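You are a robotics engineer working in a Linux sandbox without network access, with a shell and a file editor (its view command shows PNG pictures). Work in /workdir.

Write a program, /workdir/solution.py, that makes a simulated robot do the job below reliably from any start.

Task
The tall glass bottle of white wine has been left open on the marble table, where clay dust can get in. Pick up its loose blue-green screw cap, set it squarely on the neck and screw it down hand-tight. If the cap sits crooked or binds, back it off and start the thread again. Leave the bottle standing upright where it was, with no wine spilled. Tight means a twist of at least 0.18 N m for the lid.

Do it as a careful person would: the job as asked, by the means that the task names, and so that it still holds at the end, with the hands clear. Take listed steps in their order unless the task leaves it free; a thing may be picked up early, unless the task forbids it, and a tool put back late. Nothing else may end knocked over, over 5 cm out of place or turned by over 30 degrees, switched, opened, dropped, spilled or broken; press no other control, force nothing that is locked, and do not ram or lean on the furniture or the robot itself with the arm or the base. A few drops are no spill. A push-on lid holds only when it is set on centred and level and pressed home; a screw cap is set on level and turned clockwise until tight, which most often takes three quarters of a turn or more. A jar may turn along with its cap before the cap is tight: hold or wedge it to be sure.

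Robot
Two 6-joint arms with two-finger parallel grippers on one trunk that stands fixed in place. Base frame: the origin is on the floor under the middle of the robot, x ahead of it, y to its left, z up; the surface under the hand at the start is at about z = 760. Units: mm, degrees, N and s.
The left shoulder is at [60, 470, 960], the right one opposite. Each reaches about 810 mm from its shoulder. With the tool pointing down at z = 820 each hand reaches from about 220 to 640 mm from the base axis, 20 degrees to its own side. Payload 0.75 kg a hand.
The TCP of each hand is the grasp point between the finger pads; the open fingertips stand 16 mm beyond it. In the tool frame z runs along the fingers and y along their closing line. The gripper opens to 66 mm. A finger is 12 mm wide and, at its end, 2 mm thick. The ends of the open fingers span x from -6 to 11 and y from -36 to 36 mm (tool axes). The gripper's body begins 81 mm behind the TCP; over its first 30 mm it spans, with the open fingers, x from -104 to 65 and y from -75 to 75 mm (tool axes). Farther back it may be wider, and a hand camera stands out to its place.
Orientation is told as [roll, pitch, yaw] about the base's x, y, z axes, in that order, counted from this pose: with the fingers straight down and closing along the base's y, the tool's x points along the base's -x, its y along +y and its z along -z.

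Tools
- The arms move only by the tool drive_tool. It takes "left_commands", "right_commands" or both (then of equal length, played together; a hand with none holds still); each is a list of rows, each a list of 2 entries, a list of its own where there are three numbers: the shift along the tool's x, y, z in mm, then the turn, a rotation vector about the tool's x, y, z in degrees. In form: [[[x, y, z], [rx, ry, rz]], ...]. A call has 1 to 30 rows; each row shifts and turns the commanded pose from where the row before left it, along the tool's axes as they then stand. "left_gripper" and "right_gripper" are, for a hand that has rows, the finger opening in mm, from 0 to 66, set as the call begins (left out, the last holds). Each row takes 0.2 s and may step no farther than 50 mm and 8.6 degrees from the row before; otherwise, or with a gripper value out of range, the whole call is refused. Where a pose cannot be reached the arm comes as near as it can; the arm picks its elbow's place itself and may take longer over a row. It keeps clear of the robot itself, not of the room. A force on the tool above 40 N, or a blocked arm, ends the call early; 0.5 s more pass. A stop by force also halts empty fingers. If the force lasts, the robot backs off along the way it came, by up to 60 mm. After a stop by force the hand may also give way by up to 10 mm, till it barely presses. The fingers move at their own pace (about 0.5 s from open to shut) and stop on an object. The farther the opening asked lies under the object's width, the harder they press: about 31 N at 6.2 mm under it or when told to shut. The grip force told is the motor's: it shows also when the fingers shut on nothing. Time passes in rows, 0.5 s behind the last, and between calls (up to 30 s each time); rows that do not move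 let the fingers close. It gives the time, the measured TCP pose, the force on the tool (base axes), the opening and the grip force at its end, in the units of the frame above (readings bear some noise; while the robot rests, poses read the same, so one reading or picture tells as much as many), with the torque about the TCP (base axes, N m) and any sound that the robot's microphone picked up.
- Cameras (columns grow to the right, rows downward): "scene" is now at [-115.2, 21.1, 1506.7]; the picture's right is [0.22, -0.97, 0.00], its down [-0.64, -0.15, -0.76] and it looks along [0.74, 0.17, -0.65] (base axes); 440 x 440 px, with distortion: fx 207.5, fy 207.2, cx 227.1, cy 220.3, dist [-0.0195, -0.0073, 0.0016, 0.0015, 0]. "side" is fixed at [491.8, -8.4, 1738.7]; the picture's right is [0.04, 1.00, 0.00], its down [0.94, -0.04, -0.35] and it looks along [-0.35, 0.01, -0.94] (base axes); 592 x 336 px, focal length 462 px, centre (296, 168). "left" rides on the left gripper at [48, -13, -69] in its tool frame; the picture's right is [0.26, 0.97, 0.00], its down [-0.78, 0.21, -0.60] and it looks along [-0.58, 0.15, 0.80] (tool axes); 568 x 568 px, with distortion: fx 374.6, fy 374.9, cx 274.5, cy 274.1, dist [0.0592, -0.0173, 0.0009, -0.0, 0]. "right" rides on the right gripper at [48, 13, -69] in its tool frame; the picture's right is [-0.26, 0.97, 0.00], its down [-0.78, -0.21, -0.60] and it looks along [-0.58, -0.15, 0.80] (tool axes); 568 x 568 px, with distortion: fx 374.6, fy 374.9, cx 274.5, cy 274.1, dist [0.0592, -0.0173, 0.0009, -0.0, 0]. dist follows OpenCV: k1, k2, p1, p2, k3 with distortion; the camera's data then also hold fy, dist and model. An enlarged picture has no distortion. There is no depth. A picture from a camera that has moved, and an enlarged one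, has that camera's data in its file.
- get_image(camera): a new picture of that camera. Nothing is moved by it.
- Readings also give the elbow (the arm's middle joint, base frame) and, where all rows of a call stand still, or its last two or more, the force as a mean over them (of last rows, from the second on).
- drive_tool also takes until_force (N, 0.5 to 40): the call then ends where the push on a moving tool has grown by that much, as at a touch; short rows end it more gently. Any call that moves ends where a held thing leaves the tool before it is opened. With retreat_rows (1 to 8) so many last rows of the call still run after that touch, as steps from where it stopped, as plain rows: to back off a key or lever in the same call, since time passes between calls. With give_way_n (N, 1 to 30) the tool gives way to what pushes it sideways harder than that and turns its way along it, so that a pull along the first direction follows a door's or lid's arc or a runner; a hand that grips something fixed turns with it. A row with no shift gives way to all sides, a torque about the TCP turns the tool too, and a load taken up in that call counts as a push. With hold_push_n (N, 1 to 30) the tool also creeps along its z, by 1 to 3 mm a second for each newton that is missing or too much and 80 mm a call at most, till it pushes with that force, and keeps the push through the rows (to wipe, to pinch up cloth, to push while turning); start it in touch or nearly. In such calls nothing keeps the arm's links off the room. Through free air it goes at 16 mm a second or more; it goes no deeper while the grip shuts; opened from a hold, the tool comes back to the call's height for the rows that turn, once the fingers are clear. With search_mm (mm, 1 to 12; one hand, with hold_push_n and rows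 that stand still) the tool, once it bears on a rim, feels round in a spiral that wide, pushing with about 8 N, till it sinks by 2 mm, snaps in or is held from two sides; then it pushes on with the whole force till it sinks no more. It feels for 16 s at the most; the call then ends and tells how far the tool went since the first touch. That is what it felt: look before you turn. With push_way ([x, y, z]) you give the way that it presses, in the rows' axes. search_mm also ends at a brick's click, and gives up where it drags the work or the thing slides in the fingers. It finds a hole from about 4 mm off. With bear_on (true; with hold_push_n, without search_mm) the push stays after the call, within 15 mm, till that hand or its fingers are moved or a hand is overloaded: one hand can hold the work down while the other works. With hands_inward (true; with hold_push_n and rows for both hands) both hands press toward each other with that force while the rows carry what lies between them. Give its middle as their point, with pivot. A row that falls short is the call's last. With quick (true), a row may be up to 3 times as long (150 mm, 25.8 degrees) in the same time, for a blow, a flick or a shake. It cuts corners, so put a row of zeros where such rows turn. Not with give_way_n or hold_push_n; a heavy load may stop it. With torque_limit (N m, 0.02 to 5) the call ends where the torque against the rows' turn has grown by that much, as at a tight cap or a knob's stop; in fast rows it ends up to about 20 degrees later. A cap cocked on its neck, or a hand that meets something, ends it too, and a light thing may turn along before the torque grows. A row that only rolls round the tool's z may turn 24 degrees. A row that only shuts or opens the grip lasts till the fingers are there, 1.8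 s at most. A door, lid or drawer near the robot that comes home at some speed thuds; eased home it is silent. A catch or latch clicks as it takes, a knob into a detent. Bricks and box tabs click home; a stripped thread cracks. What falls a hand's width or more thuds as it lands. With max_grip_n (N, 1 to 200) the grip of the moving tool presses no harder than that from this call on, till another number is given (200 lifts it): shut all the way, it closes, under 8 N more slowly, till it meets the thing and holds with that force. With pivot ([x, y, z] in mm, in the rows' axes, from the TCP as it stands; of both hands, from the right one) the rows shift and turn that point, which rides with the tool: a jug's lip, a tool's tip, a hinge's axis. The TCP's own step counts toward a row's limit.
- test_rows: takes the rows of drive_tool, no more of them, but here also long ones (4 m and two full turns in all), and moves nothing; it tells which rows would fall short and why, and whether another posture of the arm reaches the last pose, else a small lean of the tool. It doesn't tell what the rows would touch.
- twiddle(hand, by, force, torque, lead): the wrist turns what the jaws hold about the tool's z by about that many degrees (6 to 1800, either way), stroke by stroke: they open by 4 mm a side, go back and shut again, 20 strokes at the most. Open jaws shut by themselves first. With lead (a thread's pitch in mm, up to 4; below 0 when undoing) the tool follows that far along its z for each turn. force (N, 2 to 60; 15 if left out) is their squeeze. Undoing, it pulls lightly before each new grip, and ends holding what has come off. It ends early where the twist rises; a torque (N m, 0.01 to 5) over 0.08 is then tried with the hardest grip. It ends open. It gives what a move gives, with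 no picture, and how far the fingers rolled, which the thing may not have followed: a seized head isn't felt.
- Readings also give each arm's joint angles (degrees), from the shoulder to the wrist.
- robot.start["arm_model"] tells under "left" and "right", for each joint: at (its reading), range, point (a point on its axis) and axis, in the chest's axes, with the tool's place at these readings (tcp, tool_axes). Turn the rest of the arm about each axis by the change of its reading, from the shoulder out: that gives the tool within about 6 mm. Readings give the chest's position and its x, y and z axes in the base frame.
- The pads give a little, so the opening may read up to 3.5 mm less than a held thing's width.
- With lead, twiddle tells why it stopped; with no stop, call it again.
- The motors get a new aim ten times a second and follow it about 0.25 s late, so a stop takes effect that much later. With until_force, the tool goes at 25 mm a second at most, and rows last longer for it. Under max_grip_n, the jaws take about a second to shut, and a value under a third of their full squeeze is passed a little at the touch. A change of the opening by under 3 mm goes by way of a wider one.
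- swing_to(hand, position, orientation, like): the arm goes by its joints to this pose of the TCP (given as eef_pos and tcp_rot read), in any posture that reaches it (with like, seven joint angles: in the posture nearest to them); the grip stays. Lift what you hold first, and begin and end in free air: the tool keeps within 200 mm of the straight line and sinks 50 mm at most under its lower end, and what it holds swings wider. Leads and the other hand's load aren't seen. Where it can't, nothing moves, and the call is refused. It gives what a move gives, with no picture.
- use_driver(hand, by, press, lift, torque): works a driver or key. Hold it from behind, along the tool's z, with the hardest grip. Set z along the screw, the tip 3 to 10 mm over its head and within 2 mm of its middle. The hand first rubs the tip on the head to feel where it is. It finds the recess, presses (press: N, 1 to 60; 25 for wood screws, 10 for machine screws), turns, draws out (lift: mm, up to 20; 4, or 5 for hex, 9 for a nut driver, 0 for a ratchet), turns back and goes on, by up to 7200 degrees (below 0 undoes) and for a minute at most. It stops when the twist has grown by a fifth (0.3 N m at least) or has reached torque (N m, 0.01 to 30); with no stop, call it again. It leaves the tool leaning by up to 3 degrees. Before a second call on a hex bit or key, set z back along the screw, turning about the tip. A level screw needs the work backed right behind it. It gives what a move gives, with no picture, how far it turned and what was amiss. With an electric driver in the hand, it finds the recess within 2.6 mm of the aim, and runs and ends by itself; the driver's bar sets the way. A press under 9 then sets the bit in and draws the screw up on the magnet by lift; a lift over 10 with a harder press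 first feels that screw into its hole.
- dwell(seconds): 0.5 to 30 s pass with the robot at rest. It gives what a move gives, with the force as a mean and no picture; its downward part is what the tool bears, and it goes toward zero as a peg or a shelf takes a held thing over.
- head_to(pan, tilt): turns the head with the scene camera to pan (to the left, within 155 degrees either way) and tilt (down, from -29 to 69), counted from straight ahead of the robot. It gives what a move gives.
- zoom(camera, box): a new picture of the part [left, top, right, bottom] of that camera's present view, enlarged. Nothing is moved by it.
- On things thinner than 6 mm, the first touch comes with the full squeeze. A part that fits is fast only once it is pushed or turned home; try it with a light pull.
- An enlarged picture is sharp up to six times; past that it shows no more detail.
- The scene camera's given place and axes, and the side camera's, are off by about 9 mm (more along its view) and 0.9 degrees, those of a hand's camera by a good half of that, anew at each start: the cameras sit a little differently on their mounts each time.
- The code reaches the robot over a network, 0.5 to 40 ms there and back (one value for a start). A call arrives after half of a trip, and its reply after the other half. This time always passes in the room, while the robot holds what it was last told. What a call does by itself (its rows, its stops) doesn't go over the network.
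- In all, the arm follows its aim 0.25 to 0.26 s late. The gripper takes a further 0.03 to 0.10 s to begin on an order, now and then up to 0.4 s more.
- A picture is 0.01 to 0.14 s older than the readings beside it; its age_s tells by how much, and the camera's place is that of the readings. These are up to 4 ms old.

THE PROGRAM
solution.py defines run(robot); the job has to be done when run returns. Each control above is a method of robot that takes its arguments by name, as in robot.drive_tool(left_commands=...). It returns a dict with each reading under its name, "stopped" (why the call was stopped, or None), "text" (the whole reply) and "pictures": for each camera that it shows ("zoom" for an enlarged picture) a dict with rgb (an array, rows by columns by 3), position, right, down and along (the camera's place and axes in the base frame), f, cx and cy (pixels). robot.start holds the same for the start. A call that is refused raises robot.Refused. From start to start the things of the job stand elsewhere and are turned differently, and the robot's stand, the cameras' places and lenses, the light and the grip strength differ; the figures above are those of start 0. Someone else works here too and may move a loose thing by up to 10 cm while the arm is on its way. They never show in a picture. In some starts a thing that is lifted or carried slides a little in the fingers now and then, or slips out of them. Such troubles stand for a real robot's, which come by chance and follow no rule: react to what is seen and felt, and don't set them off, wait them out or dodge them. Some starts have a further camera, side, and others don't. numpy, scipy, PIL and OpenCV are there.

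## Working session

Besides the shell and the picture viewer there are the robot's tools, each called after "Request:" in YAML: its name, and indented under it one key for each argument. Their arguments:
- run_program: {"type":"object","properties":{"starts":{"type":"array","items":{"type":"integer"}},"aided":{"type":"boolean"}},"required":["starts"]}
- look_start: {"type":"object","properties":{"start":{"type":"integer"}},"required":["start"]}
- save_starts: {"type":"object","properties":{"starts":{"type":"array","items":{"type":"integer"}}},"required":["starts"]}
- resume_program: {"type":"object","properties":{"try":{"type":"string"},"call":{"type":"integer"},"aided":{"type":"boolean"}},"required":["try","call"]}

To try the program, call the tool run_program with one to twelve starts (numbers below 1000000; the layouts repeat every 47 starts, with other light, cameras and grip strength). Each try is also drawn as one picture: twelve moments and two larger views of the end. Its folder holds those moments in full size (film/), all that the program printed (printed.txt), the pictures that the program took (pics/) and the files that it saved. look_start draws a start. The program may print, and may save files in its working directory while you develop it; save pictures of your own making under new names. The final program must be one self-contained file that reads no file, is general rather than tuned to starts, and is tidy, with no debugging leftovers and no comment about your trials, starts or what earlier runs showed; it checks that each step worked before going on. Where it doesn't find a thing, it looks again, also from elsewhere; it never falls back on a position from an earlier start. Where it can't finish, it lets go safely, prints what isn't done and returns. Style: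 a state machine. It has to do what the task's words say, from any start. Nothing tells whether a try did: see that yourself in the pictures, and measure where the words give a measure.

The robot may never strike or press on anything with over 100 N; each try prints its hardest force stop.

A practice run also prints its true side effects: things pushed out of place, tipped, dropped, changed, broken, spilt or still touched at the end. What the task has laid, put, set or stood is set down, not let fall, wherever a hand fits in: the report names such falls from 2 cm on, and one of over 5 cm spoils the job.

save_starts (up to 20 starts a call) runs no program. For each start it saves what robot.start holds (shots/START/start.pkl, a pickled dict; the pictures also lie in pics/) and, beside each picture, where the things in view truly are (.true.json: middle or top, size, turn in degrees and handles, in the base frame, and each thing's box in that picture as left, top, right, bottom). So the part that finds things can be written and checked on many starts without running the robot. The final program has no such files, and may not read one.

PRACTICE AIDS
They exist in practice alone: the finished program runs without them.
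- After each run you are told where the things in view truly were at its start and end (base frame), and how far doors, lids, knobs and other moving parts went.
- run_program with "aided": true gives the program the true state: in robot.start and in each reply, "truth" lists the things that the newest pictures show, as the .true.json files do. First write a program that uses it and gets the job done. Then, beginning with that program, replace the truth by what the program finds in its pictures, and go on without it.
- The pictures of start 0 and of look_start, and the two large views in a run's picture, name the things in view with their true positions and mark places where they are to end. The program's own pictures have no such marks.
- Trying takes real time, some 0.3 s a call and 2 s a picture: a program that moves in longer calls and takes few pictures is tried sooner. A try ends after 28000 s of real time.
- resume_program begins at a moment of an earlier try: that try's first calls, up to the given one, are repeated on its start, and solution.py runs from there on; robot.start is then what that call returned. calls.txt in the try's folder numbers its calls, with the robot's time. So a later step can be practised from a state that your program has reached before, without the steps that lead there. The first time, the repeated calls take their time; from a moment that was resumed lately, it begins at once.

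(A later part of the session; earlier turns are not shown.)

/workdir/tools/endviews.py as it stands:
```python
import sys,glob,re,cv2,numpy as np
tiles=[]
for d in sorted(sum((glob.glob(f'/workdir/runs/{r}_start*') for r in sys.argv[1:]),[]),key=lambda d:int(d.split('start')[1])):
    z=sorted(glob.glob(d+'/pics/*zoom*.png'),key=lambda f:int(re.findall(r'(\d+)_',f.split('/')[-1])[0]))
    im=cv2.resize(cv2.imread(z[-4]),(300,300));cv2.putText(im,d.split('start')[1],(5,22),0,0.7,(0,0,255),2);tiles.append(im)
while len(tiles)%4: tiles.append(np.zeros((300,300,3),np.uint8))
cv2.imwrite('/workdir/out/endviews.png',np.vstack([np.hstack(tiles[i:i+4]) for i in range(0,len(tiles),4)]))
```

View /workdir/out/endviews.png

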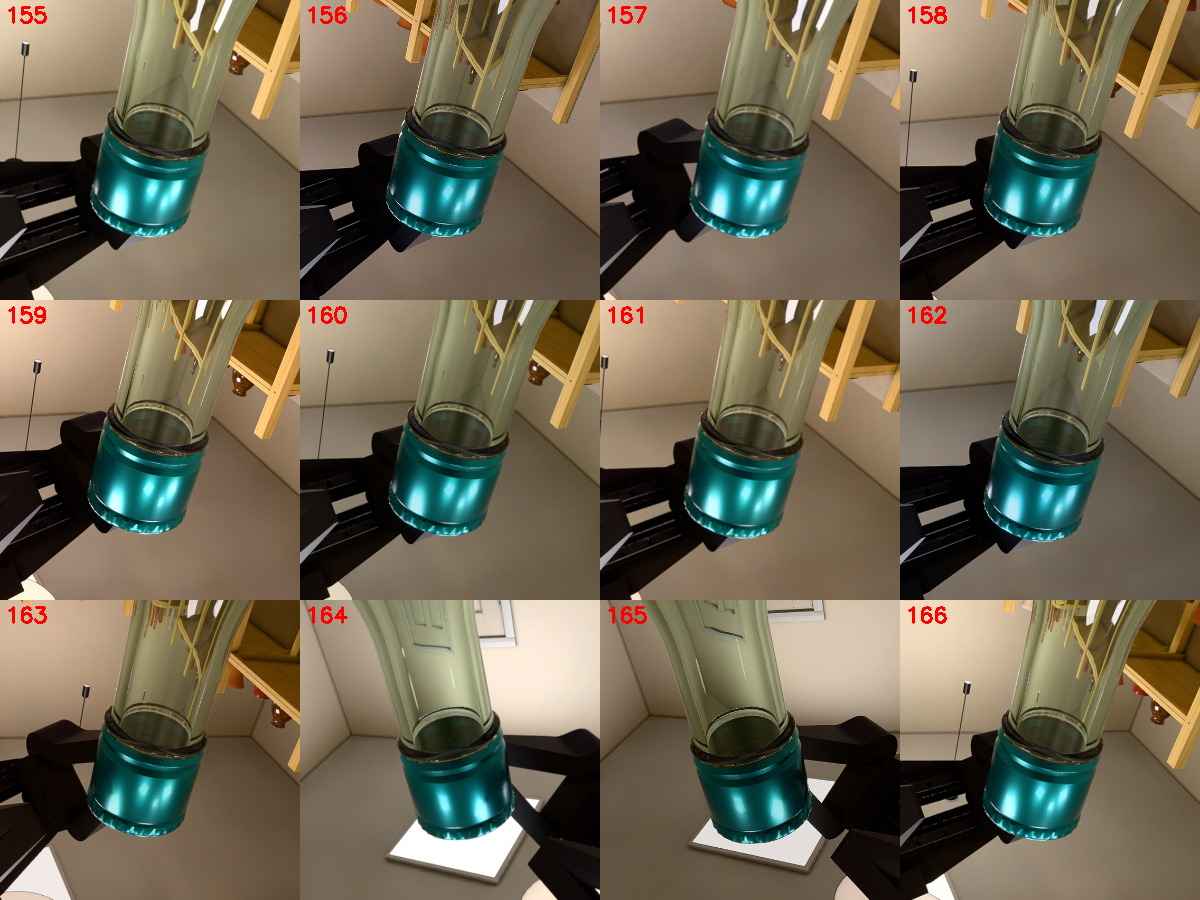

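Request:
run_program:
  starts: [167,168,169,170,171,172,173,174,175,176,177,240]

```text
start 167: the program ran to its end; ended at 214 s after 232 calls; force stops 0; side effects: none; picture: runs/046_start167/film.png
truly, at the start (base frame, mm): white wine bottle middle [429.0, -28.0, 908.0], turned -68.0 degrees; small spray bottle trigger middle [543.0, 499.0, 940.0], turned to -0.0 degrees (shut 0.0, open 20.0); small spray bottle middle [548.0, 469.0, 872.0], turned -80.0 degrees; lid middle [370.0, -120.0, 772.0], turned -180.0 degrees; stirring stick middle [579.0, -130.0, 853.0], turned -177.0 degrees; bottle cap middle [580.0, 600.0, 829.0], turned -90.0 degrees
truly, at the end (base frame, mm): white wine bottle middle [428.0, -29.0, 908.0], turned -74.0 degrees; lid middle [428.0, -29.0, 1048.0], turned -73.0 degrees; small spray bottle trigger middle [543.0, 499.0, 940.0], turned to -0.0 degrees (shut 0.0, open 20.0); small spray bottle middle [548.0, 469.0, 872.0], turned -80.0 degrees; stirring stick middle [579.0, -130.0, 853.0], turned -177.0 degrees; banding wheel top middle [610.0, -340.0, 817.0], turned to 0.0 degrees (shut 0.0, open 360.0); round paintbrush middle [666.0, 282.0, 847.0], turned -148.0 degrees; filbert paintbrush middle [681.0, 296.0, 858.0], turned -141.0 degrees; small round sponge middle [560.0, 310.0, 774.0]; glaze brush middle [571.0, -120.0, 854.0], turned -174.0 degrees; liner paintbrush middle [699.0, 289.0, 850.0], turned -132.0 degrees; flat paintbrush middle [691.0, 289.0, 830.0], turned -144.0 degrees; flat paintbrush middle [705.0, 275.0, 845.0], turned -169.0 degrees; banding wheel middle [610.0, -340.0, 781.0], turned 180.0 degrees; bisque tile middle [550.0, 170.0, 764.0], turned -176.0 degrees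; mop paintbrush middle [700.0, 229.0, 829.0], turned -162.0 degrees
truly, parts that move: small spray bottle trigger turns from 0 (shut) to 20 (open) degrees: -0 at the start, -0 to -0 on the way, -0 at the end; banding wheel top turns from 0 (shut) to 360 (open) degrees: 0 at the start, 0 to 0 on the way, 0 at the end
done: the cap is screwed down tight and the bottle stands upright

start 168: the program ran to its end; ended at 231 s after 240 calls; force stops 0; side effects: none; picture: runs/046_start168/film.png
truly, at the start (base frame, mm): white wine bottle middle [394.0, 174.0, 908.0], turned -52.0 degrees; unfired clay tile middle [450.0, -535.0, 765.0], turned 174.0 degrees; calliper leg middle [329.0, -647.0, 766.0], turned to 0.0 degrees (shut 0.0, open 60.0); calliper wing nut middle [255.0, -670.0, 774.0], turned to 0.0 degrees (shut 0.0, open 180.0); glaze jar lid middle [580.0, 120.0, 844.0], turned -90.0 degrees
truly, at the end (base frame, mm): white wine bottle middle [394.0, 174.0, 908.0], turned -52.0 degrees; lid middle [394.0, 174.0, 1047.0], turned -137.0 degrees; small spray bottle trigger middle [543.0, 599.0, 940.0], turned to -0.0 degrees (shut 0.0, open 20.0); glaze jar lid middle [580.0, 120.0, 844.0], turned -90.0 degrees; round paintbrush middle [666.0, 382.0, 847.0], turned -148.0 degrees; banding wheel top middle [610.0, -240.0, 817.0], turned to 0.0 degrees (shut 0.0, open 360.0); filbert paintbrush middle [681.0, 396.0, 858.0], turned -141.0 degrees; bisque tile middle [550.0, 270.0, 764.0], turned -176.0 degrees; small round sponge middle [560.0, 410.0, 774.0]; small spray bottle middle [548.0, 569.0, 872.0], turned -80.0 degrees; liner paintbrush middle [699.0, 389.0, 850.0], turned -132.0 degrees; mop paintbrush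 middle [700.0, 329.0, 829.0], turned -162.0 degrees; flat paintbrush middle [705.0, 375.0, 845.0], turned -169.0 degrees; flat paintbrush middle [691.0, 389.0, 830.0], turned -144.0 degrees; detail paintbrush middle [714.0, 341.0, 849.0], turned -125.0 degrees; flat paintbrush middle [709.0, 334.0, 834.0], turned -163.0 degrees
truly, parts that move: calliper leg turns from 0 (shut) to 60 (open) degrees: 0 at the start, 0 to 0 on the way, 0 at the end; calliper wing nut turns from 0 (shut) to 180 (open) degrees: 0 at the start, 0 to 0 on the way, 0 at the end; small spray bottle trigger turns from 0 (shut) to 20 (open) degrees: -0 at the start, -0 to -0 on the way, -0 at the end; banding wheel top turns from 0 (shut) to 360 (open) degrees: 0 at the start, 0 to 0 on the way, 0 at the end
the cap did not go down on the neck
done: the cap is screwed down tight and the bottle stands upright

start 169: the program ran to its end; ended at 314 s after 320 calls; force stops 0; side effects: none; picture: runs/046_start169/film.png
truly, at the start (base frame, mm): white wine bottle middle [428.0, 68.0, 908.0], turned -52.0 degrees; lid middle [370.0, -70.0, 772.0], turned 180.0 degrees; stirring stick middle [579.0, -80.0, 853.0], turned -177.0 degrees; glaze brush middle [571.0, -70.0, 854.0], turned -174.0 degrees; glaze jar lid middle [580.0, 70.0, 844.0], turned -90.0 degrees
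truly, at the end (base frame, mm): white wine bottle middle [428.0, 68.0, 908.0], turned -55.0 degrees; lid middle [428.0, 68.0, 1048.0], turned -120.0 degrees; small spray bottle trigger middle [543.0, 548.0, 940.0], turned to -0.0 degrees (shut 0.0, open 20.0); small spray bottle middle [549.0, 519.0, 872.0], turned -80.0 degrees; banding wheel top middle [610.0, -290.0, 817.0], turned to 0.0 degrees (shut 0.0, open 360.0); round paintbrush middle [666.0, 332.0, 847.0], turned -148.0 degrees; filbert paintbrush middle [682.0, 345.0, 858.0], turned -141.0 degrees; small round sponge middle [560.0, 360.0, 774.0]; stirring stick middle [579.0, -80.0, 853.0], turned -177.0 degrees; liner paintbrush middle [699.0, 338.0, 850.0], turned -132.0 degrees; bisque tile middle [550.0, 220.0, 764.0], turned -176.0 degrees; flat paintbrush middle [705.0, 325.0, 845.0], turned -169.0 degrees; glaze jar lid middle [580.0, 70.0, 844.0], turned -90.0 degrees; banding wheel middle [610.0, -290.0, 781.0], turned 180.0 degrees; glaze brush middle [571.0, -70.0, 854.0], turned -174.0 degrees; detail paintbrush middle [715.0, 291.0, 849.0], turned -125.0 degrees
truly, parts that move: small spray bottle trigger turns from 0 (shut) to 20 (open) degrees: -0 at the start, -0 to -0 on the way, -0 at the end; banding wheel top turns from 0 (shut) to 360 (open) degrees: 0 at the start, 0 to 0 on the way, 0 at the end
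align: the right arm cannot reach [ 430.   63. 1105.]
align: the right arm cannot reach [ 428.   63. 1113.]
the cap has turned in the fingers
done: the cap is screwed down tight and the bottle stands upright

start 170: the program ran to its end; ended at 208 s after 206 calls; force stops 0; side effects: none; picture: runs/046_start170/film.png
truly, at the start (base frame, mm): white wine bottle middle [393.0, 73.0, 908.0], turned 73.0 degrees; lid middle [370.0, -120.0, 772.0], turned 180.0 degrees; stirring stick middle [579.0, -130.0, 853.0], turned -177.0 degrees; glaze jar lid middle [580.0, 20.0, 844.0], turned -90.0 degrees
truly, at the end (base frame, mm): white wine bottle middle [391.0, 74.0, 908.0], turned 67.0 degrees; lid middle [391.0, 74.0, 1048.0], turned -74.0 degrees; small spray bottle middle [549.0, 469.0, 872.0], turned -80.0 degrees; banding wheel top middle [610.0, -340.0, 817.0], turned to 0.0 degrees (shut 0.0, open 360.0); round paintbrush middle [666.0, 282.0, 847.0], turned -148.0 degrees; stirring stick middle [579.0, -130.0, 853.0], turned -177.0 degrees; filbert paintbrush middle [682.0, 295.0, 858.0], turned -141.0 degrees; small round sponge middle [560.0, 310.0, 774.0]; glaze brush middle [571.0, -120.0, 854.0], turned -174.0 degrees; liner paintbrush middle [699.0, 288.0, 850.0], turned -132.0 degrees; flat paintbrush middle [691.0, 289.0, 830.0], turned -144.0 degrees; flat paintbrush middle [705.0, 275.0, 845.0], turned -169.0 degrees; banding wheel middle [610.0, -340.0, 781.0], turned 180.0 degrees; mop paintbrush middle [700.0, 228.0, 829.0], turned -162.0 degrees; bisque tile middle [550.0, 170.0, 764.0], turned -176.0 degrees; round paintbrush middle [705.0, 270.0, 834.0], turned -117.0 degrees
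truly, parts that move: banding wheel top turns from 0 (shut) to 360 (open) degrees: 0 at the start, 0 to 0 on the way, 0 at the end; small spray bottle trigger turns from 0 (shut) to 20 (open) degrees: -0 at the start, -0 to -0 on the way, -0 at the end
done: the cap is screwed down tight and the bottle stands upright

start 171: the program ran to its end; ended at 203 s after 211 calls; force stops 0; side effects: none; picture: runs/046_start171/film.png
truly, at the start (base frame, mm): white wine bottle middle [425.0, 104.0, 908.0], turned 13.0 degrees; lid middle [370.0, -20.0, 772.0], turned 180.0 degrees; stirring stick middle [579.0, -30.0, 853.0], turned -177.0 degrees; glaze jar lid middle [580.0, 120.0, 844.0], turned -90.0 degrees; glaze brush middle [571.0, -20.0, 854.0], turned -174.0 degrees
truly, at the end (base frame, mm): white wine bottle middle [425.0, 104.0, 908.0], turned 12.0 degrees; lid middle [425.0, 104.0, 1048.0], turned -142.0 degrees; small spray bottle trigger middle [543.0, 598.0, 940.0], turned to -0.0 degrees (shut 0.0, open 20.0); glaze jar lid middle [580.0, 120.0, 844.0], turned -90.0 degrees; round paintbrush middle [666.0, 382.0, 847.0], turned -148.0 degrees; banding wheel top middle [610.0, -240.0, 817.0], turned to 0.0 degrees (shut 0.0, open 360.0); filbert paintbrush middle [682.0, 395.0, 858.0], turned -141.0 degrees; bisque tile middle [550.0, 270.0, 764.0], turned -176.0 degrees; small round sponge middle [560.0, 410.0, 774.0]; small spray bottle middle [549.0, 569.0, 872.0], turned -80.0 degrees; liner paintbrush middle [699.0, 388.0, 850.0], turned -132.0 degrees; flat paintbrush middle [705.0, 375.0, 845.0], turned -169.0 degrees; detail paintbrush middle [715.0, 341.0, 849.0], turned -125.0 degrees; glaze jar middle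 [580.0, 120.0, 804.0], turned -90.0 degrees; round paintbrush middle [711.0, 355.0, 836.0], turned 170.0 degrees; banding wheel middle [610.0, -240.0, 781.0], turned 180.0 degrees
truly, parts that move: small spray bottle trigger turns from 0 (shut) to 20 (open) degrees: -0 at the start, -0 to -0 on the way, -0 at the end; banding wheel top turns from 0 (shut) to 360 (open) degrees: 0 at the start, 0 to 0 on the way, 0 at the end
done: the cap is screwed down tight and the bottle stands upright

start 172: the program ran to its end; ended at 207 s after 215 calls; force stops 0; side effects: none; picture: runs/046_start172/film.png
truly, at the start (base frame, mm): white wine bottle middle [408.0, 16.0, 908.0], turned 120.0 degrees; lid middle [370.0, -70.0, 772.0], turned 180.0 degrees; glaze jar lid middle [580.0, 70.0, 844.0], turned -90.0 degrees
truly, at the end (base frame, mm): white wine bottle middle [408.0, 15.0, 908.0], turned 120.0 degrees; lid middle [408.0, 15.0, 1048.0], turned -53.0 degrees; banding wheel top middle [610.0, -290.0, 817.0], turned to 0.0 degrees (shut 0.0, open 360.0); small spray bottle middle [549.0, 519.0, 872.0], turned -80.0 degrees; round paintbrush middle [666.0, 332.0, 847.0], turned -148.0 degrees; filbert paintbrush middle [682.0, 345.0, 858.0], turned -141.0 degrees; small round sponge middle [560.0, 360.0, 774.0]; stirring stick middle [579.0, -80.0, 853.0], turned -177.0 degrees; liner paintbrush middle [699.0, 338.0, 850.0], turned -132.0 degrees; bisque tile middle [550.0, 220.0, 764.0], turned -176.0 degrees; flat paintbrush middle [691.0, 339.0, 830.0], turned -144.0 degrees; flat paintbrush middle [705.0, 325.0, 845.0], turned -169.0 degrees; mop paintbrush middle [700.0, 278.0, 829.0], turned -162.0 degrees; glaze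 jar lid middle [580.0, 70.0, 844.0], turned -90.0 degrees; banding wheel middle [610.0, -290.0, 781.0], turned 180.0 degrees; glaze brush middle [571.0, -70.0, 854.0], turned -174.0 degrees
truly, parts that move: banding wheel top turns from 0 (shut) to 360 (open) degrees: 0 at the start, 0 to 0 on the way, 0 at the end; small spray bottle trigger turns from 0 (shut) to 20 (open) degrees: -0 at the start, -0 to -0 on the way, -0 at the end
done: the cap is screwed down tight and the bottle stands upright

start 173: the program ran to its end; ended at 235 s after 261 calls; force stops 0; side effects: none; picture: runs/046_start173/film.png
truly, at the start (base frame, mm): white wine bottle middle [381.0, 70.0, 908.0], turned -123.0 degrees; lid middle [370.0, -70.0, 772.0], turned -180.0 degrees; stirring stick middle [579.0, -80.0, 853.0], turned -177.0 degrees; glaze jar lid middle [580.0, 70.0, 844.0], turned -90.0 degrees; glaze brush middle [571.0, -70.0, 854.0], turned -174.0 degrees
truly, at the end (base frame, mm): white wine bottle middle [379.0, 70.0, 908.0], turned -126.0 degrees; lid middle [379.0, 70.0, 1047.0], turned -91.0 degrees; small spray bottle trigger middle [543.0, 549.0, 940.0], turned to -0.0 degrees (shut 0.0, open 20.0); small spray bottle middle [548.0, 519.0, 872.0], turned -80.0 degrees; banding wheel top middle [610.0, -290.0, 817.0], turned to 0.0 degrees (shut 0.0, open 360.0); round paintbrush middle [666.0, 332.0, 847.0], turned -148.0 degrees; filbert paintbrush middle [681.0, 346.0, 858.0], turned -141.0 degrees; small round sponge middle [560.0, 360.0, 774.0]; stirring stick middle [579.0, -80.0, 853.0], turned -177.0 degrees; liner paintbrush middle [699.0, 339.0, 850.0], turned -132.0 degrees; bisque tile middle [550.0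, 220.0, 764.0], turned -176.0 degrees; flat paintbrush middle [691.0, 339.0, 830.0], turned -144.0 degrees; flat paintbrush middle [705.0, 325.0, 845.0], turned -169.0 degrees; glaze jar lid middle [580.0, 70.0, 844.0], turned -90.0 degrees; mop paintbrush middle [700.0, 279.0, 829.0], turned -162.0 degrees; banding wheel middle [610.0, -290.0, 781.0], turned 180.0 degrees
truly, parts that move: small spray bottle trigger turns from 0 (shut) to 20 (open) degrees: -0 at the start, -0 to -0 on the way, -0 at the end; banding wheel top turns from 0 (shut) to 360 (open) degrees: 0 at the start, 0 to 0 on the way, 0 at the end
the cap did not go down on the neck
done: the cap is screwed down tight and the bottle stands upright

start 174: the program ran to its end; ended at 199 s after 212 calls; force stops 0; side effects: none; picture: runs/046_start174/film.png
truly, at the start (base frame, mm): white wine bottle middle [358.0, 65.0, 908.0], turned -18.0 degrees; lid middle [370.0, -20.0, 772.0], turned -180.0 degrees; unfired clay tile middle [450.0, -535.0, 765.0], turned 174.0 degrees; calliper leg middle [329.0, -647.0, 766.0], turned to 0.0 degrees (shut 0.0, open 60.0); calliper wing nut middle [255.0, -670.0, 774.0], turned to 0.0 degrees (shut 0.0, open 180.0); glaze jar lid middle [580.0, 120.0, 844.0], turned -90.0 degrees
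truly, at the end (base frame, mm): white wine bottle middle [358.0, 65.0, 908.0], turned -20.0 degrees; lid middle [358.0, 65.0, 1047.0], turned -64.0 degrees; banding wheel top middle [610.0, -240.0, 817.0], turned to 0.0 degrees (shut 0.0, open 360.0); glaze jar lid middle [580.0, 120.0, 844.0], turned -90.0 degrees; round paintbrush middle [666.0, 382.0, 847.0], turned -148.0 degrees; filbert paintbrush middle [681.0, 396.0, 858.0], turned -141.0 degrees; bisque tile middle [550.0, 270.0, 764.0], turned -176.0 degrees; small round sponge middle [560.0, 410.0, 774.0]; small spray bottle middle [548.0, 569.0, 872.0], turned -80.0 degrees; liner paintbrush middle [699.0, 389.0, 850.0], turned -132.0 degrees; mop paintbrush middle [700.0, 329.0, 829.0], turned -162.0 degrees; flat paintbrush middle [705.0, 375.0, 845.0], turned -169.0 degrees; flat paintbrush middle [691.0, 389.0, 830.0], turned -144.0 degrees; detail paintbrush middle [714.0, 341.0, 849.0], turned -125.0 degrees; banding wheel middle [610.0, -240.0, 781.0], turned 180.0 degrees; unfired clay tile middle [450.0, -535.0, 765.0], turned 174.0 degrees
truly, parts that move: calliper leg turns from 0 (shut) to 60 (open) degrees: 0 at the start, 0 to 0 on the way, 0 at the end; calliper wing nut turns from 0 (shut) to 180 (open) degrees: 0 at the start, 0 to 0 on the way, 0 at the end; banding wheel top turns from 0 (shut) to 360 (open) degrees: 0 at the start, 0 to 0 on the way, 0 at the end; small spray bottle trigger turns from 0 (shut) to 20 (open) degrees: -0 at the start, -0 to -0 on the way, -0 at the end
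done: the cap is screwed down tight and the bottle stands upright

start 175: the program ran to its end; ended at 206 s after 220 calls; force stops 0; side effects: none; picture: runs/046_start175/film.png
truly, at the start (base frame, mm): white wine bottle middle [415.0, 81.0, 908.0], turned 48.0 degrees; lid middle [370.0, -20.0, 772.0], turned 180.0 degrees; glaze jar lid middle [580.0, 120.0, 844.0], turned -90.0 degrees; stirring stick middle [579.0, -30.0, 853.0], turned -177.0 degrees; glaze brush middle [571.0, -20.0, 854.0], turned -174.0 degrees
truly, at the end (base frame, mm): white wine bottle middle [415.0, 80.0, 908.0], turned 47.0 degrees; lid middle [415.0, 80.0, 1047.0], turned -164.0 degrees; small spray bottle trigger middle [543.0, 598.0, 940.0], turned to -0.0 degrees (shut 0.0, open 20.0); round paintbrush middle [666.0, 382.0, 847.0], turned -148.0 degrees; glaze jar lid middle [580.0, 120.0, 844.0], turned -90.0 degrees; banding wheel top middle [610.0, -240.0, 817.0], turned to 0.0 degrees (shut 0.0, open 360.0); filbert paintbrush middle [682.0, 395.0, 858.0], turned -141.0 degrees; bisque tile middle [550.0, 270.0, 764.0], turned -176.0 degrees; small round sponge middle [560.0, 410.0, 774.0]; small spray bottle middle [549.0, 569.0, 872.0], turned -80.0 degrees; liner paintbrush middle [699.0, 388.0, 850.0], turned -132.0 degrees; flat paintbrush middle [705.0, 375.0, 845.0], turned -169.0 degrees; detail paintbrush middle [715.0, 341.0, 849.0], turned -125.0 degrees; glaze jar middle [580.0, 120.0, 804.0], turned -90.0 degrees; round paintbrush middle [711.0, 355.0, 836.0], turned 170.0 degrees; banding wheel middle [610.0, -240.0, 781.0], turned 180.0 degrees
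truly, parts that move: small spray bottle trigger turns from 0 (shut) to 20 (open) degrees: -0 at the start, -0 to -0 on the way, -0 at the end; banding wheel top turns from 0 (shut) to 360 (open) degrees: 0 at the start, 0 to 0 on the way, 0 at the end
done: the cap is screwed down tight and the bottle stands upright

start 176: the program ran to its end; ended at 201 s after 211 calls; force stops 0; side effects: none; picture: runs/046_start176/film.png
truly, at the start (base frame, mm): white wine bottle middle [380.0, 75.0, 908.0], turned -132.0 degrees; lid middle [370.0, -120.0, 772.0], turned -180.0 degrees; stirring stick middle [579.0, -130.0, 853.0], turned -177.0 degrees; glaze brush middle [571.0, -120.0, 854.0], turned -174.0 degrees
truly, at the end (base frame, mm): white wine bottle middle [380.0, 74.0, 908.0], turned -134.0 degrees; lid middle [380.0, 74.0, 1048.0], turned -65.0 degrees; small spray bottle trigger middle [543.0, 499.0, 940.0], turned to -0.0 degrees (shut 0.0, open 20.0); small spray bottle middle [548.0, 469.0, 872.0], turned -80.0 degrees; round paintbrush middle [666.0, 282.0, 847.0], turned -148.0 degrees; banding wheel top middle [610.0, -340.0, 817.0], turned to 0.0 degrees (shut 0.0, open 360.0); filbert paintbrush middle [681.0, 296.0, 858.0], turned -141.0 degrees; stirring stick middle [579.0, -130.0, 853.0], turned -177.0 degrees; small round sponge middle [560.0, 310.0, 774.0]; glaze brush middle [571.0, -120.0, 854.0], turned -174.0 degrees; liner paintbrush middle [699.0, 289.0, 850.0], turned -132.0 degrees; flat paintbrush middle [691.0, 289.0, 830.0], turned -144.0 degrees; flat paintbrush middle [705.0, 275.0, 845.0], turned -169.0 degrees; banding wheel middle [610.0, -340.0, 781.0], turned 180.0 degrees; mop paintbrush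 middle [700.0, 229.0, 829.0], turned -162.0 degrees; round paintbrush middle [705.0, 270.0, 834.0], turned -117.0 degrees
truly, parts that move: small spray bottle trigger turns from 0 (shut) to 20 (open) degrees: -0 at the start, -0 to -0 on the way, -0 at the end; banding wheel top turns from 0 (shut) to 360 (open) degrees: 0 at the start, 0 to 0 on the way, 0 at the end
done: the cap is screwed down tight and the bottle stands upright

start 177: the program ran to its end; ended at 225 s after 245 calls; force stops 0; side effects: none; picture: runs/046_start177/film.png
truly, at the start (base frame, mm): white wine bottle middle [439.0, 20.0, 908.0], turned 14.0 degrees; lid middle [370.0, -70.0, 772.0], turned -180.0 degrees; glaze jar lid middle [580.0, 70.0, 844.0], turned -90.0 degrees; stirring stick middle [579.0, -80.0, 853.0], turned -177.0 degrees; glaze brush middle [571.0, -70.0, 854.0], turned -174.0 degrees
truly, at the end (base frame, mm): white wine bottle middle [437.0, 22.0, 908.0], turned 15.0 degrees; lid middle [437.0, 22.0, 1048.0], turned -85.0 degrees; small spray bottle middle [548.0, 519.0, 872.0], turned -80.0 degrees; banding wheel top middle [610.0, -290.0, 817.0], turned to 0.0 degrees (shut 0.0, open 360.0); round paintbrush middle [666.0, 332.0, 847.0], turned -148.0 degrees; filbert paintbrush middle [681.0, 346.0, 858.0], turned -141.0 degrees; small round sponge middle [560.0, 360.0, 774.0]; liner paintbrush middle [699.0, 339.0, 850.0], turned -132.0 degrees; stirring stick middle [579.0, -80.0, 853.0], turned -177.0 degrees; bisque tile middle [550.0, 220.0, 764.0], turned -176.0 degrees; flat paintbrush middle [691.0, 339.0, 830.0], turned -144.0 degrees; glaze jar lid middle [580.0, 70.0, 844.0], turned -90.0 degrees;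 flat paintbrush middle [705.0, 325.0, 845.0], turned -169.0 degrees; mop paintbrush middle [700.0, 279.0, 829.0], turned -162.0 degrees; banding wheel middle [610.0, -290.0, 781.0], turned 180.0 degrees; detail paintbrush middle [714.0, 291.0, 849.0], turned -125.0 degrees
truly, parts that move: banding wheel top turns from 0 (shut) to 360 (open) degrees: 0 at the start, 0 to 0 on the way, 0 at the end; small spray bottle trigger turns from 0 (shut) to 20 (open) degrees: -0 at the start, -0 to -0 on the way, -0 at the end
the cap did not go down on the neck
done: the cap is screwed down tight and the bottle stands upright

start 240: the program ran to its end; ended at 245 s after 268 calls; force stops 0; side effects: none; picture: runs/046_start240/film.png
truly, at the start (base frame, mm): white wine bottle middle [242.0, 344.0, 908.0], turned 106.0 degrees; glaze jar lid middle [361.0, 460.0, 844.0], turned -45.0 degrees; stirring stick middle [466.0, 353.0, 853.0], turned -132.0 degrees; glaze brush middle [454.0, 354.0, 854.0], turned -129.0 degrees; glaze jar middle [361.0, 460.0, 804.0], turned -45.0 degrees; brush beaker middle [474.0, 375.0, 808.0], turned -135.0 degrees; lid middle [311.0, 212.0, 772.0], turned -135.0 degrees; round paintbrush middle [389.0, 623.0, 827.0], turned -140.0 degrees; round-end wooden modelling tool middle [399.0, 627.0, 832.0], turned -114.0 degrees; wedge-end wooden modelling tool middle [406.0, 638.0, 837.0], turned -138.0 degrees; bisque tile middle [233.0, 544.0, 764.0], turned -131.0 degrees
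truly, at the end (base frame, mm): white wine bottle middle [245.0, 342.0, 908.0], turned 97.0 degrees; lid middle [245.0, 342.0, 1047.0], turned -144.0 degrees; stirring stick middle [466.0, 353.0, 853.0], turned -132.0 degrees; glaze brush middle [454.0, 354.0, 854.0], turned -129.0 degrees; glaze jar lid middle [361.0, 460.0, 844.0], turned -45.0 degrees; brush beaker middle [474.0, 375.0, 808.0], turned -135.0 degrees; glaze jar middle [361.0, 460.0, 804.0], turned -45.0 degrees; banding wheel top middle [636.0, 226.0, 817.0], turned to 0.0 degrees (shut 0.0, open 360.0); round paintbrush middle [389.0, 623.0, 827.0], turned -140.0 degrees; round-end wooden modelling tool middle [399.0, 627.0, 832.0], turned -114.0 degrees; wedge-end wooden modelling tool middle [406.0, 638.0, 837.0], turned -138.0 degrees; banding wheel middle [636.0, 226.0, 781.0], turned -135.0 degrees; tapered wooden rib middle [659.0, 365.0, 772.0], turned -118.0 degrees
truly, parts that move: banding wheel top turns from 0 (shut) to 360 (open) degrees: 0 at the start, 0 to 0 on the way, 0 at the end; calliper wing nut turns from 0 (shut) to 180 (open) degrees: 0 at the start, 0 to 0 on the way, 0 at the end
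done: the cap is screwed down tight and the bottle stands upright
```

```bash
cd /workdir && ls runs/046_start169/pics/*.png | sed 's/.*\///' | tr '\n' ' '; echo; grep -n -v drive_tool runs/046_start169/calls.txt | sed -n 18,110p | awk '{printf "%s %s %s | ", $1,$2,$4}'; python3 tools/endviews.py 046
```

```text
000_left.png 000_right.png 000_scene.png 000_side.png 002_scene.png 004_left.png 005_right.png 007_left.png 008_right.png 011_left.png 012_right.png 014_left.png 015_right.png 017_left.png 018_right.png 021_left.png 022_right.png 024_left.png 025_right.png 026_zoom.png 027_zoom.png 028_zoom.png 030_zoom.png 031_zoom.png 033_zoom.png 035_zoom.png 038_zoom.png 039_zoom.png 040_zoom.png 042_zoom.png 049_right.png 052_zoom.png 054_zoom.png 056_zoom.png 058_zoom.png 061_zoom.png 063_zoom.png 065_zoom.png 066_zoom.png 067_zoom.png 068_zoom.png 072_zoom.png 073_zoom.png 074_right.png 077_zoom.png 079_zoom.png 081_zoom.png 084_zoom.png 086_zoom.png 087_zoom.png 088_zoom.png 089_zoom.png 093_zoom.png 094_zoom.png 095_right.png 098_zoom.png 100_zoom.png 102_zoom.png 105_zoom.png 107_zoom.png 108_zoom.png 109_zoom.png 110_zoom.png 114_zoom.png 116_zoom.png 119_zoom.png 121_zoom.png 123_zoom.png 144_zoom.png 145_zoom.png 146_zoom.png 148_zoom.png 150_zoom.png 152_zoom.png 155_zoom.png 157_zoom.png 158_zoom.png 159_zoom.png 161_zoom.png 168_left.png 171_zoom.png 173_zoom.png 175_zoom.png 177_zoom.png 179_zoom.png 181_zoom.png 184_zoom.png 186_zoom.png 188_zoom.png 189_zoom.png 190_zoom.png 191_zoom.png 193_zoom.png 194_zoom.png 198_zoom.png 199_zoom.png 214_zoom.png 218_zoom.png 220_zoom.png 231_zoom.png 240_zoom.png 242_zoom.png 258_zoom.png 272_zoom.png 286_zoom.png 301_zoom.png 315_zoom.png 332_zoom.png 347_zoom.png 353_zoom.png 354_zoom.png 355_zoom.png 
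25:25 15.9 zoom | 26:26 18.4 zoom | 27:27 18.8 zoom | 28:28 18.9 zoom | 30:30 21.4 zoom | 32:32 23.1 zoom | 34:34 24.7 zoom | 35:35 24.8 zoom | 36:36 25.4 zoom | 38:38 27.6 zoom | 44:44 34.2 get_image | 46:46 38.1 zoom | 48:48 39.2 zoom | 50:50 41.0 zoom | 52:52 42.6 zoom | 54:54 44.0 zoom | 56:56 46.0 zoom | 58:58 48.2 zoom | 59:59 48.2 zoom | 60:60 48.7 zoom | 61:61 48.9 zoom | 64:64 56.7 zoom | 65:65 57.0 zoom | 66:66 57.1 get_image | 68:68 60.6 zoom | 70:70 62.2 zoom | 72:72 63.9 zoom | 74:74 66.0 zoom | 76:76 68.1 zoom | 77:77 68.2 zoom | 78:78 68.6 zoom | 79:79 68.8 zoom | 82:82 76.7 zoom | 83:83 77.2 zoom | 84:84 77.2 get_image | 86:86 81.0 zoom | 88:88 82.5 zoom | 90:90 84.1 zoom | 92:92 86.5 zoom | 94:94 89.1 zoom | 95:95 89.1 zoom | 96:96 89.6 zoom | 97:97 89.8 zoom | 100:100 96.9 zoom | 102:102 98.6 zoom | 104:104 100.6 zoom | 106:106 101.8 zoom | 108:108 103.2 zoom | 126:126 121.6 zoom | 127:127 122.0 zoom | 128:128 122.1 zoom | 130:130 124.5 zoom | 132:132 126.1 zoom | 134:134 127.9 zoom | 136:136 129.1 zoom | 138:138 130.6 zoom | 139:139 130.6 zoom | 140:140 131.2 zoom | 142:142 133.3 zoom | 148:148 139.9 get_image | 150:150 144.1 zoom | 152:152 145.6 zoom | 154:154 147.2 zoom | 156:156 148.8 zoom | 158:158 150.2 zoom | 160:160 151.3 zoom | 162:162 152.9 zoom | 164:164 154.5 zoom | 166:166 156.1 zoom | 167:167 156.1 zoom | 168:168 156.6 zoom | 169:169 156.7 zoom | 171:171 158.7 zoom | 172:172 158.9 zoom | 175:175 161.0 zoom | 176:176 161.2 zoom | 190:190 171.4 zoom | 194:194 174.7 zoom | 196:196 176.2 zoom | 206:206 188.1 zoom | 214:214 194.8 zoom | 216:216 198.2 zoom | 230:230 214.0 zoom | 243:243 229.2 zoom | 256:256 244.0 zoom | 270:270 259.3 zoom | 283:283 273.5 zoom | 299:299 289.7 zoom | 313:313 304.7 zoom | 318:318 313.4 zoom | 319:319 313.8 zoom | 320:320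 313.9 zoom | 
```

View /workdir/out/endviews.png

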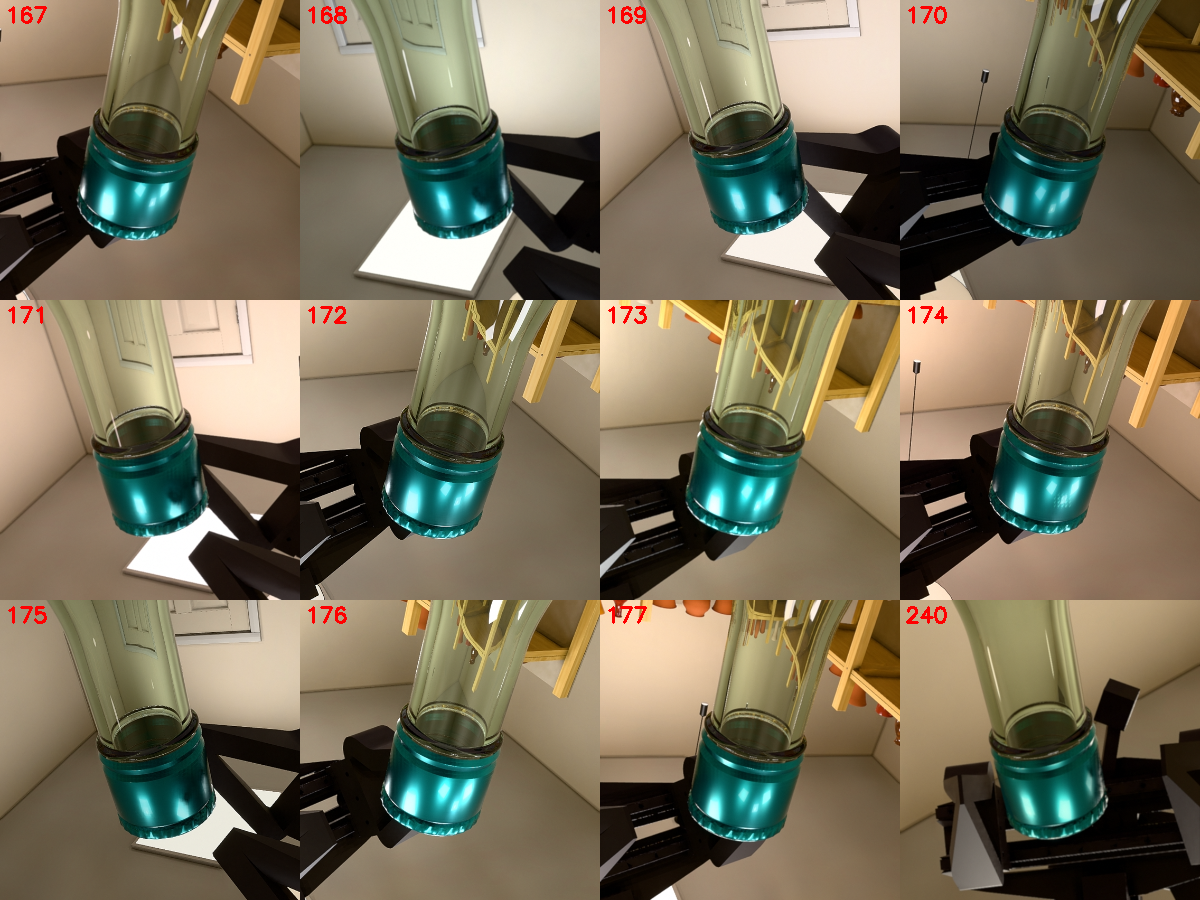

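```bash
cd /workdir && python3 - <<'E'
import cv2,numpy as np
d='runs/046_start169/pics/'
names=['042_zoom','049_right','067_zoom','068_zoom','074_right','088_zoom','089_zoom','095_right','109_zoom','110_zoom','168_left','191_zoom']
t=[]
for n in names:
    im=cv2.resize(cv2.imread(d+n+'.png'),(300,300));cv2.putText(im,n,(5,22),0,0.7,(0,0,255),2);t.append(im)
cv2.imwrite('out/s169.png',np.vstack([np.hstack(t[i:i+4]) for i in range(0,12,4)]))
E
```

```text
(no output)
```

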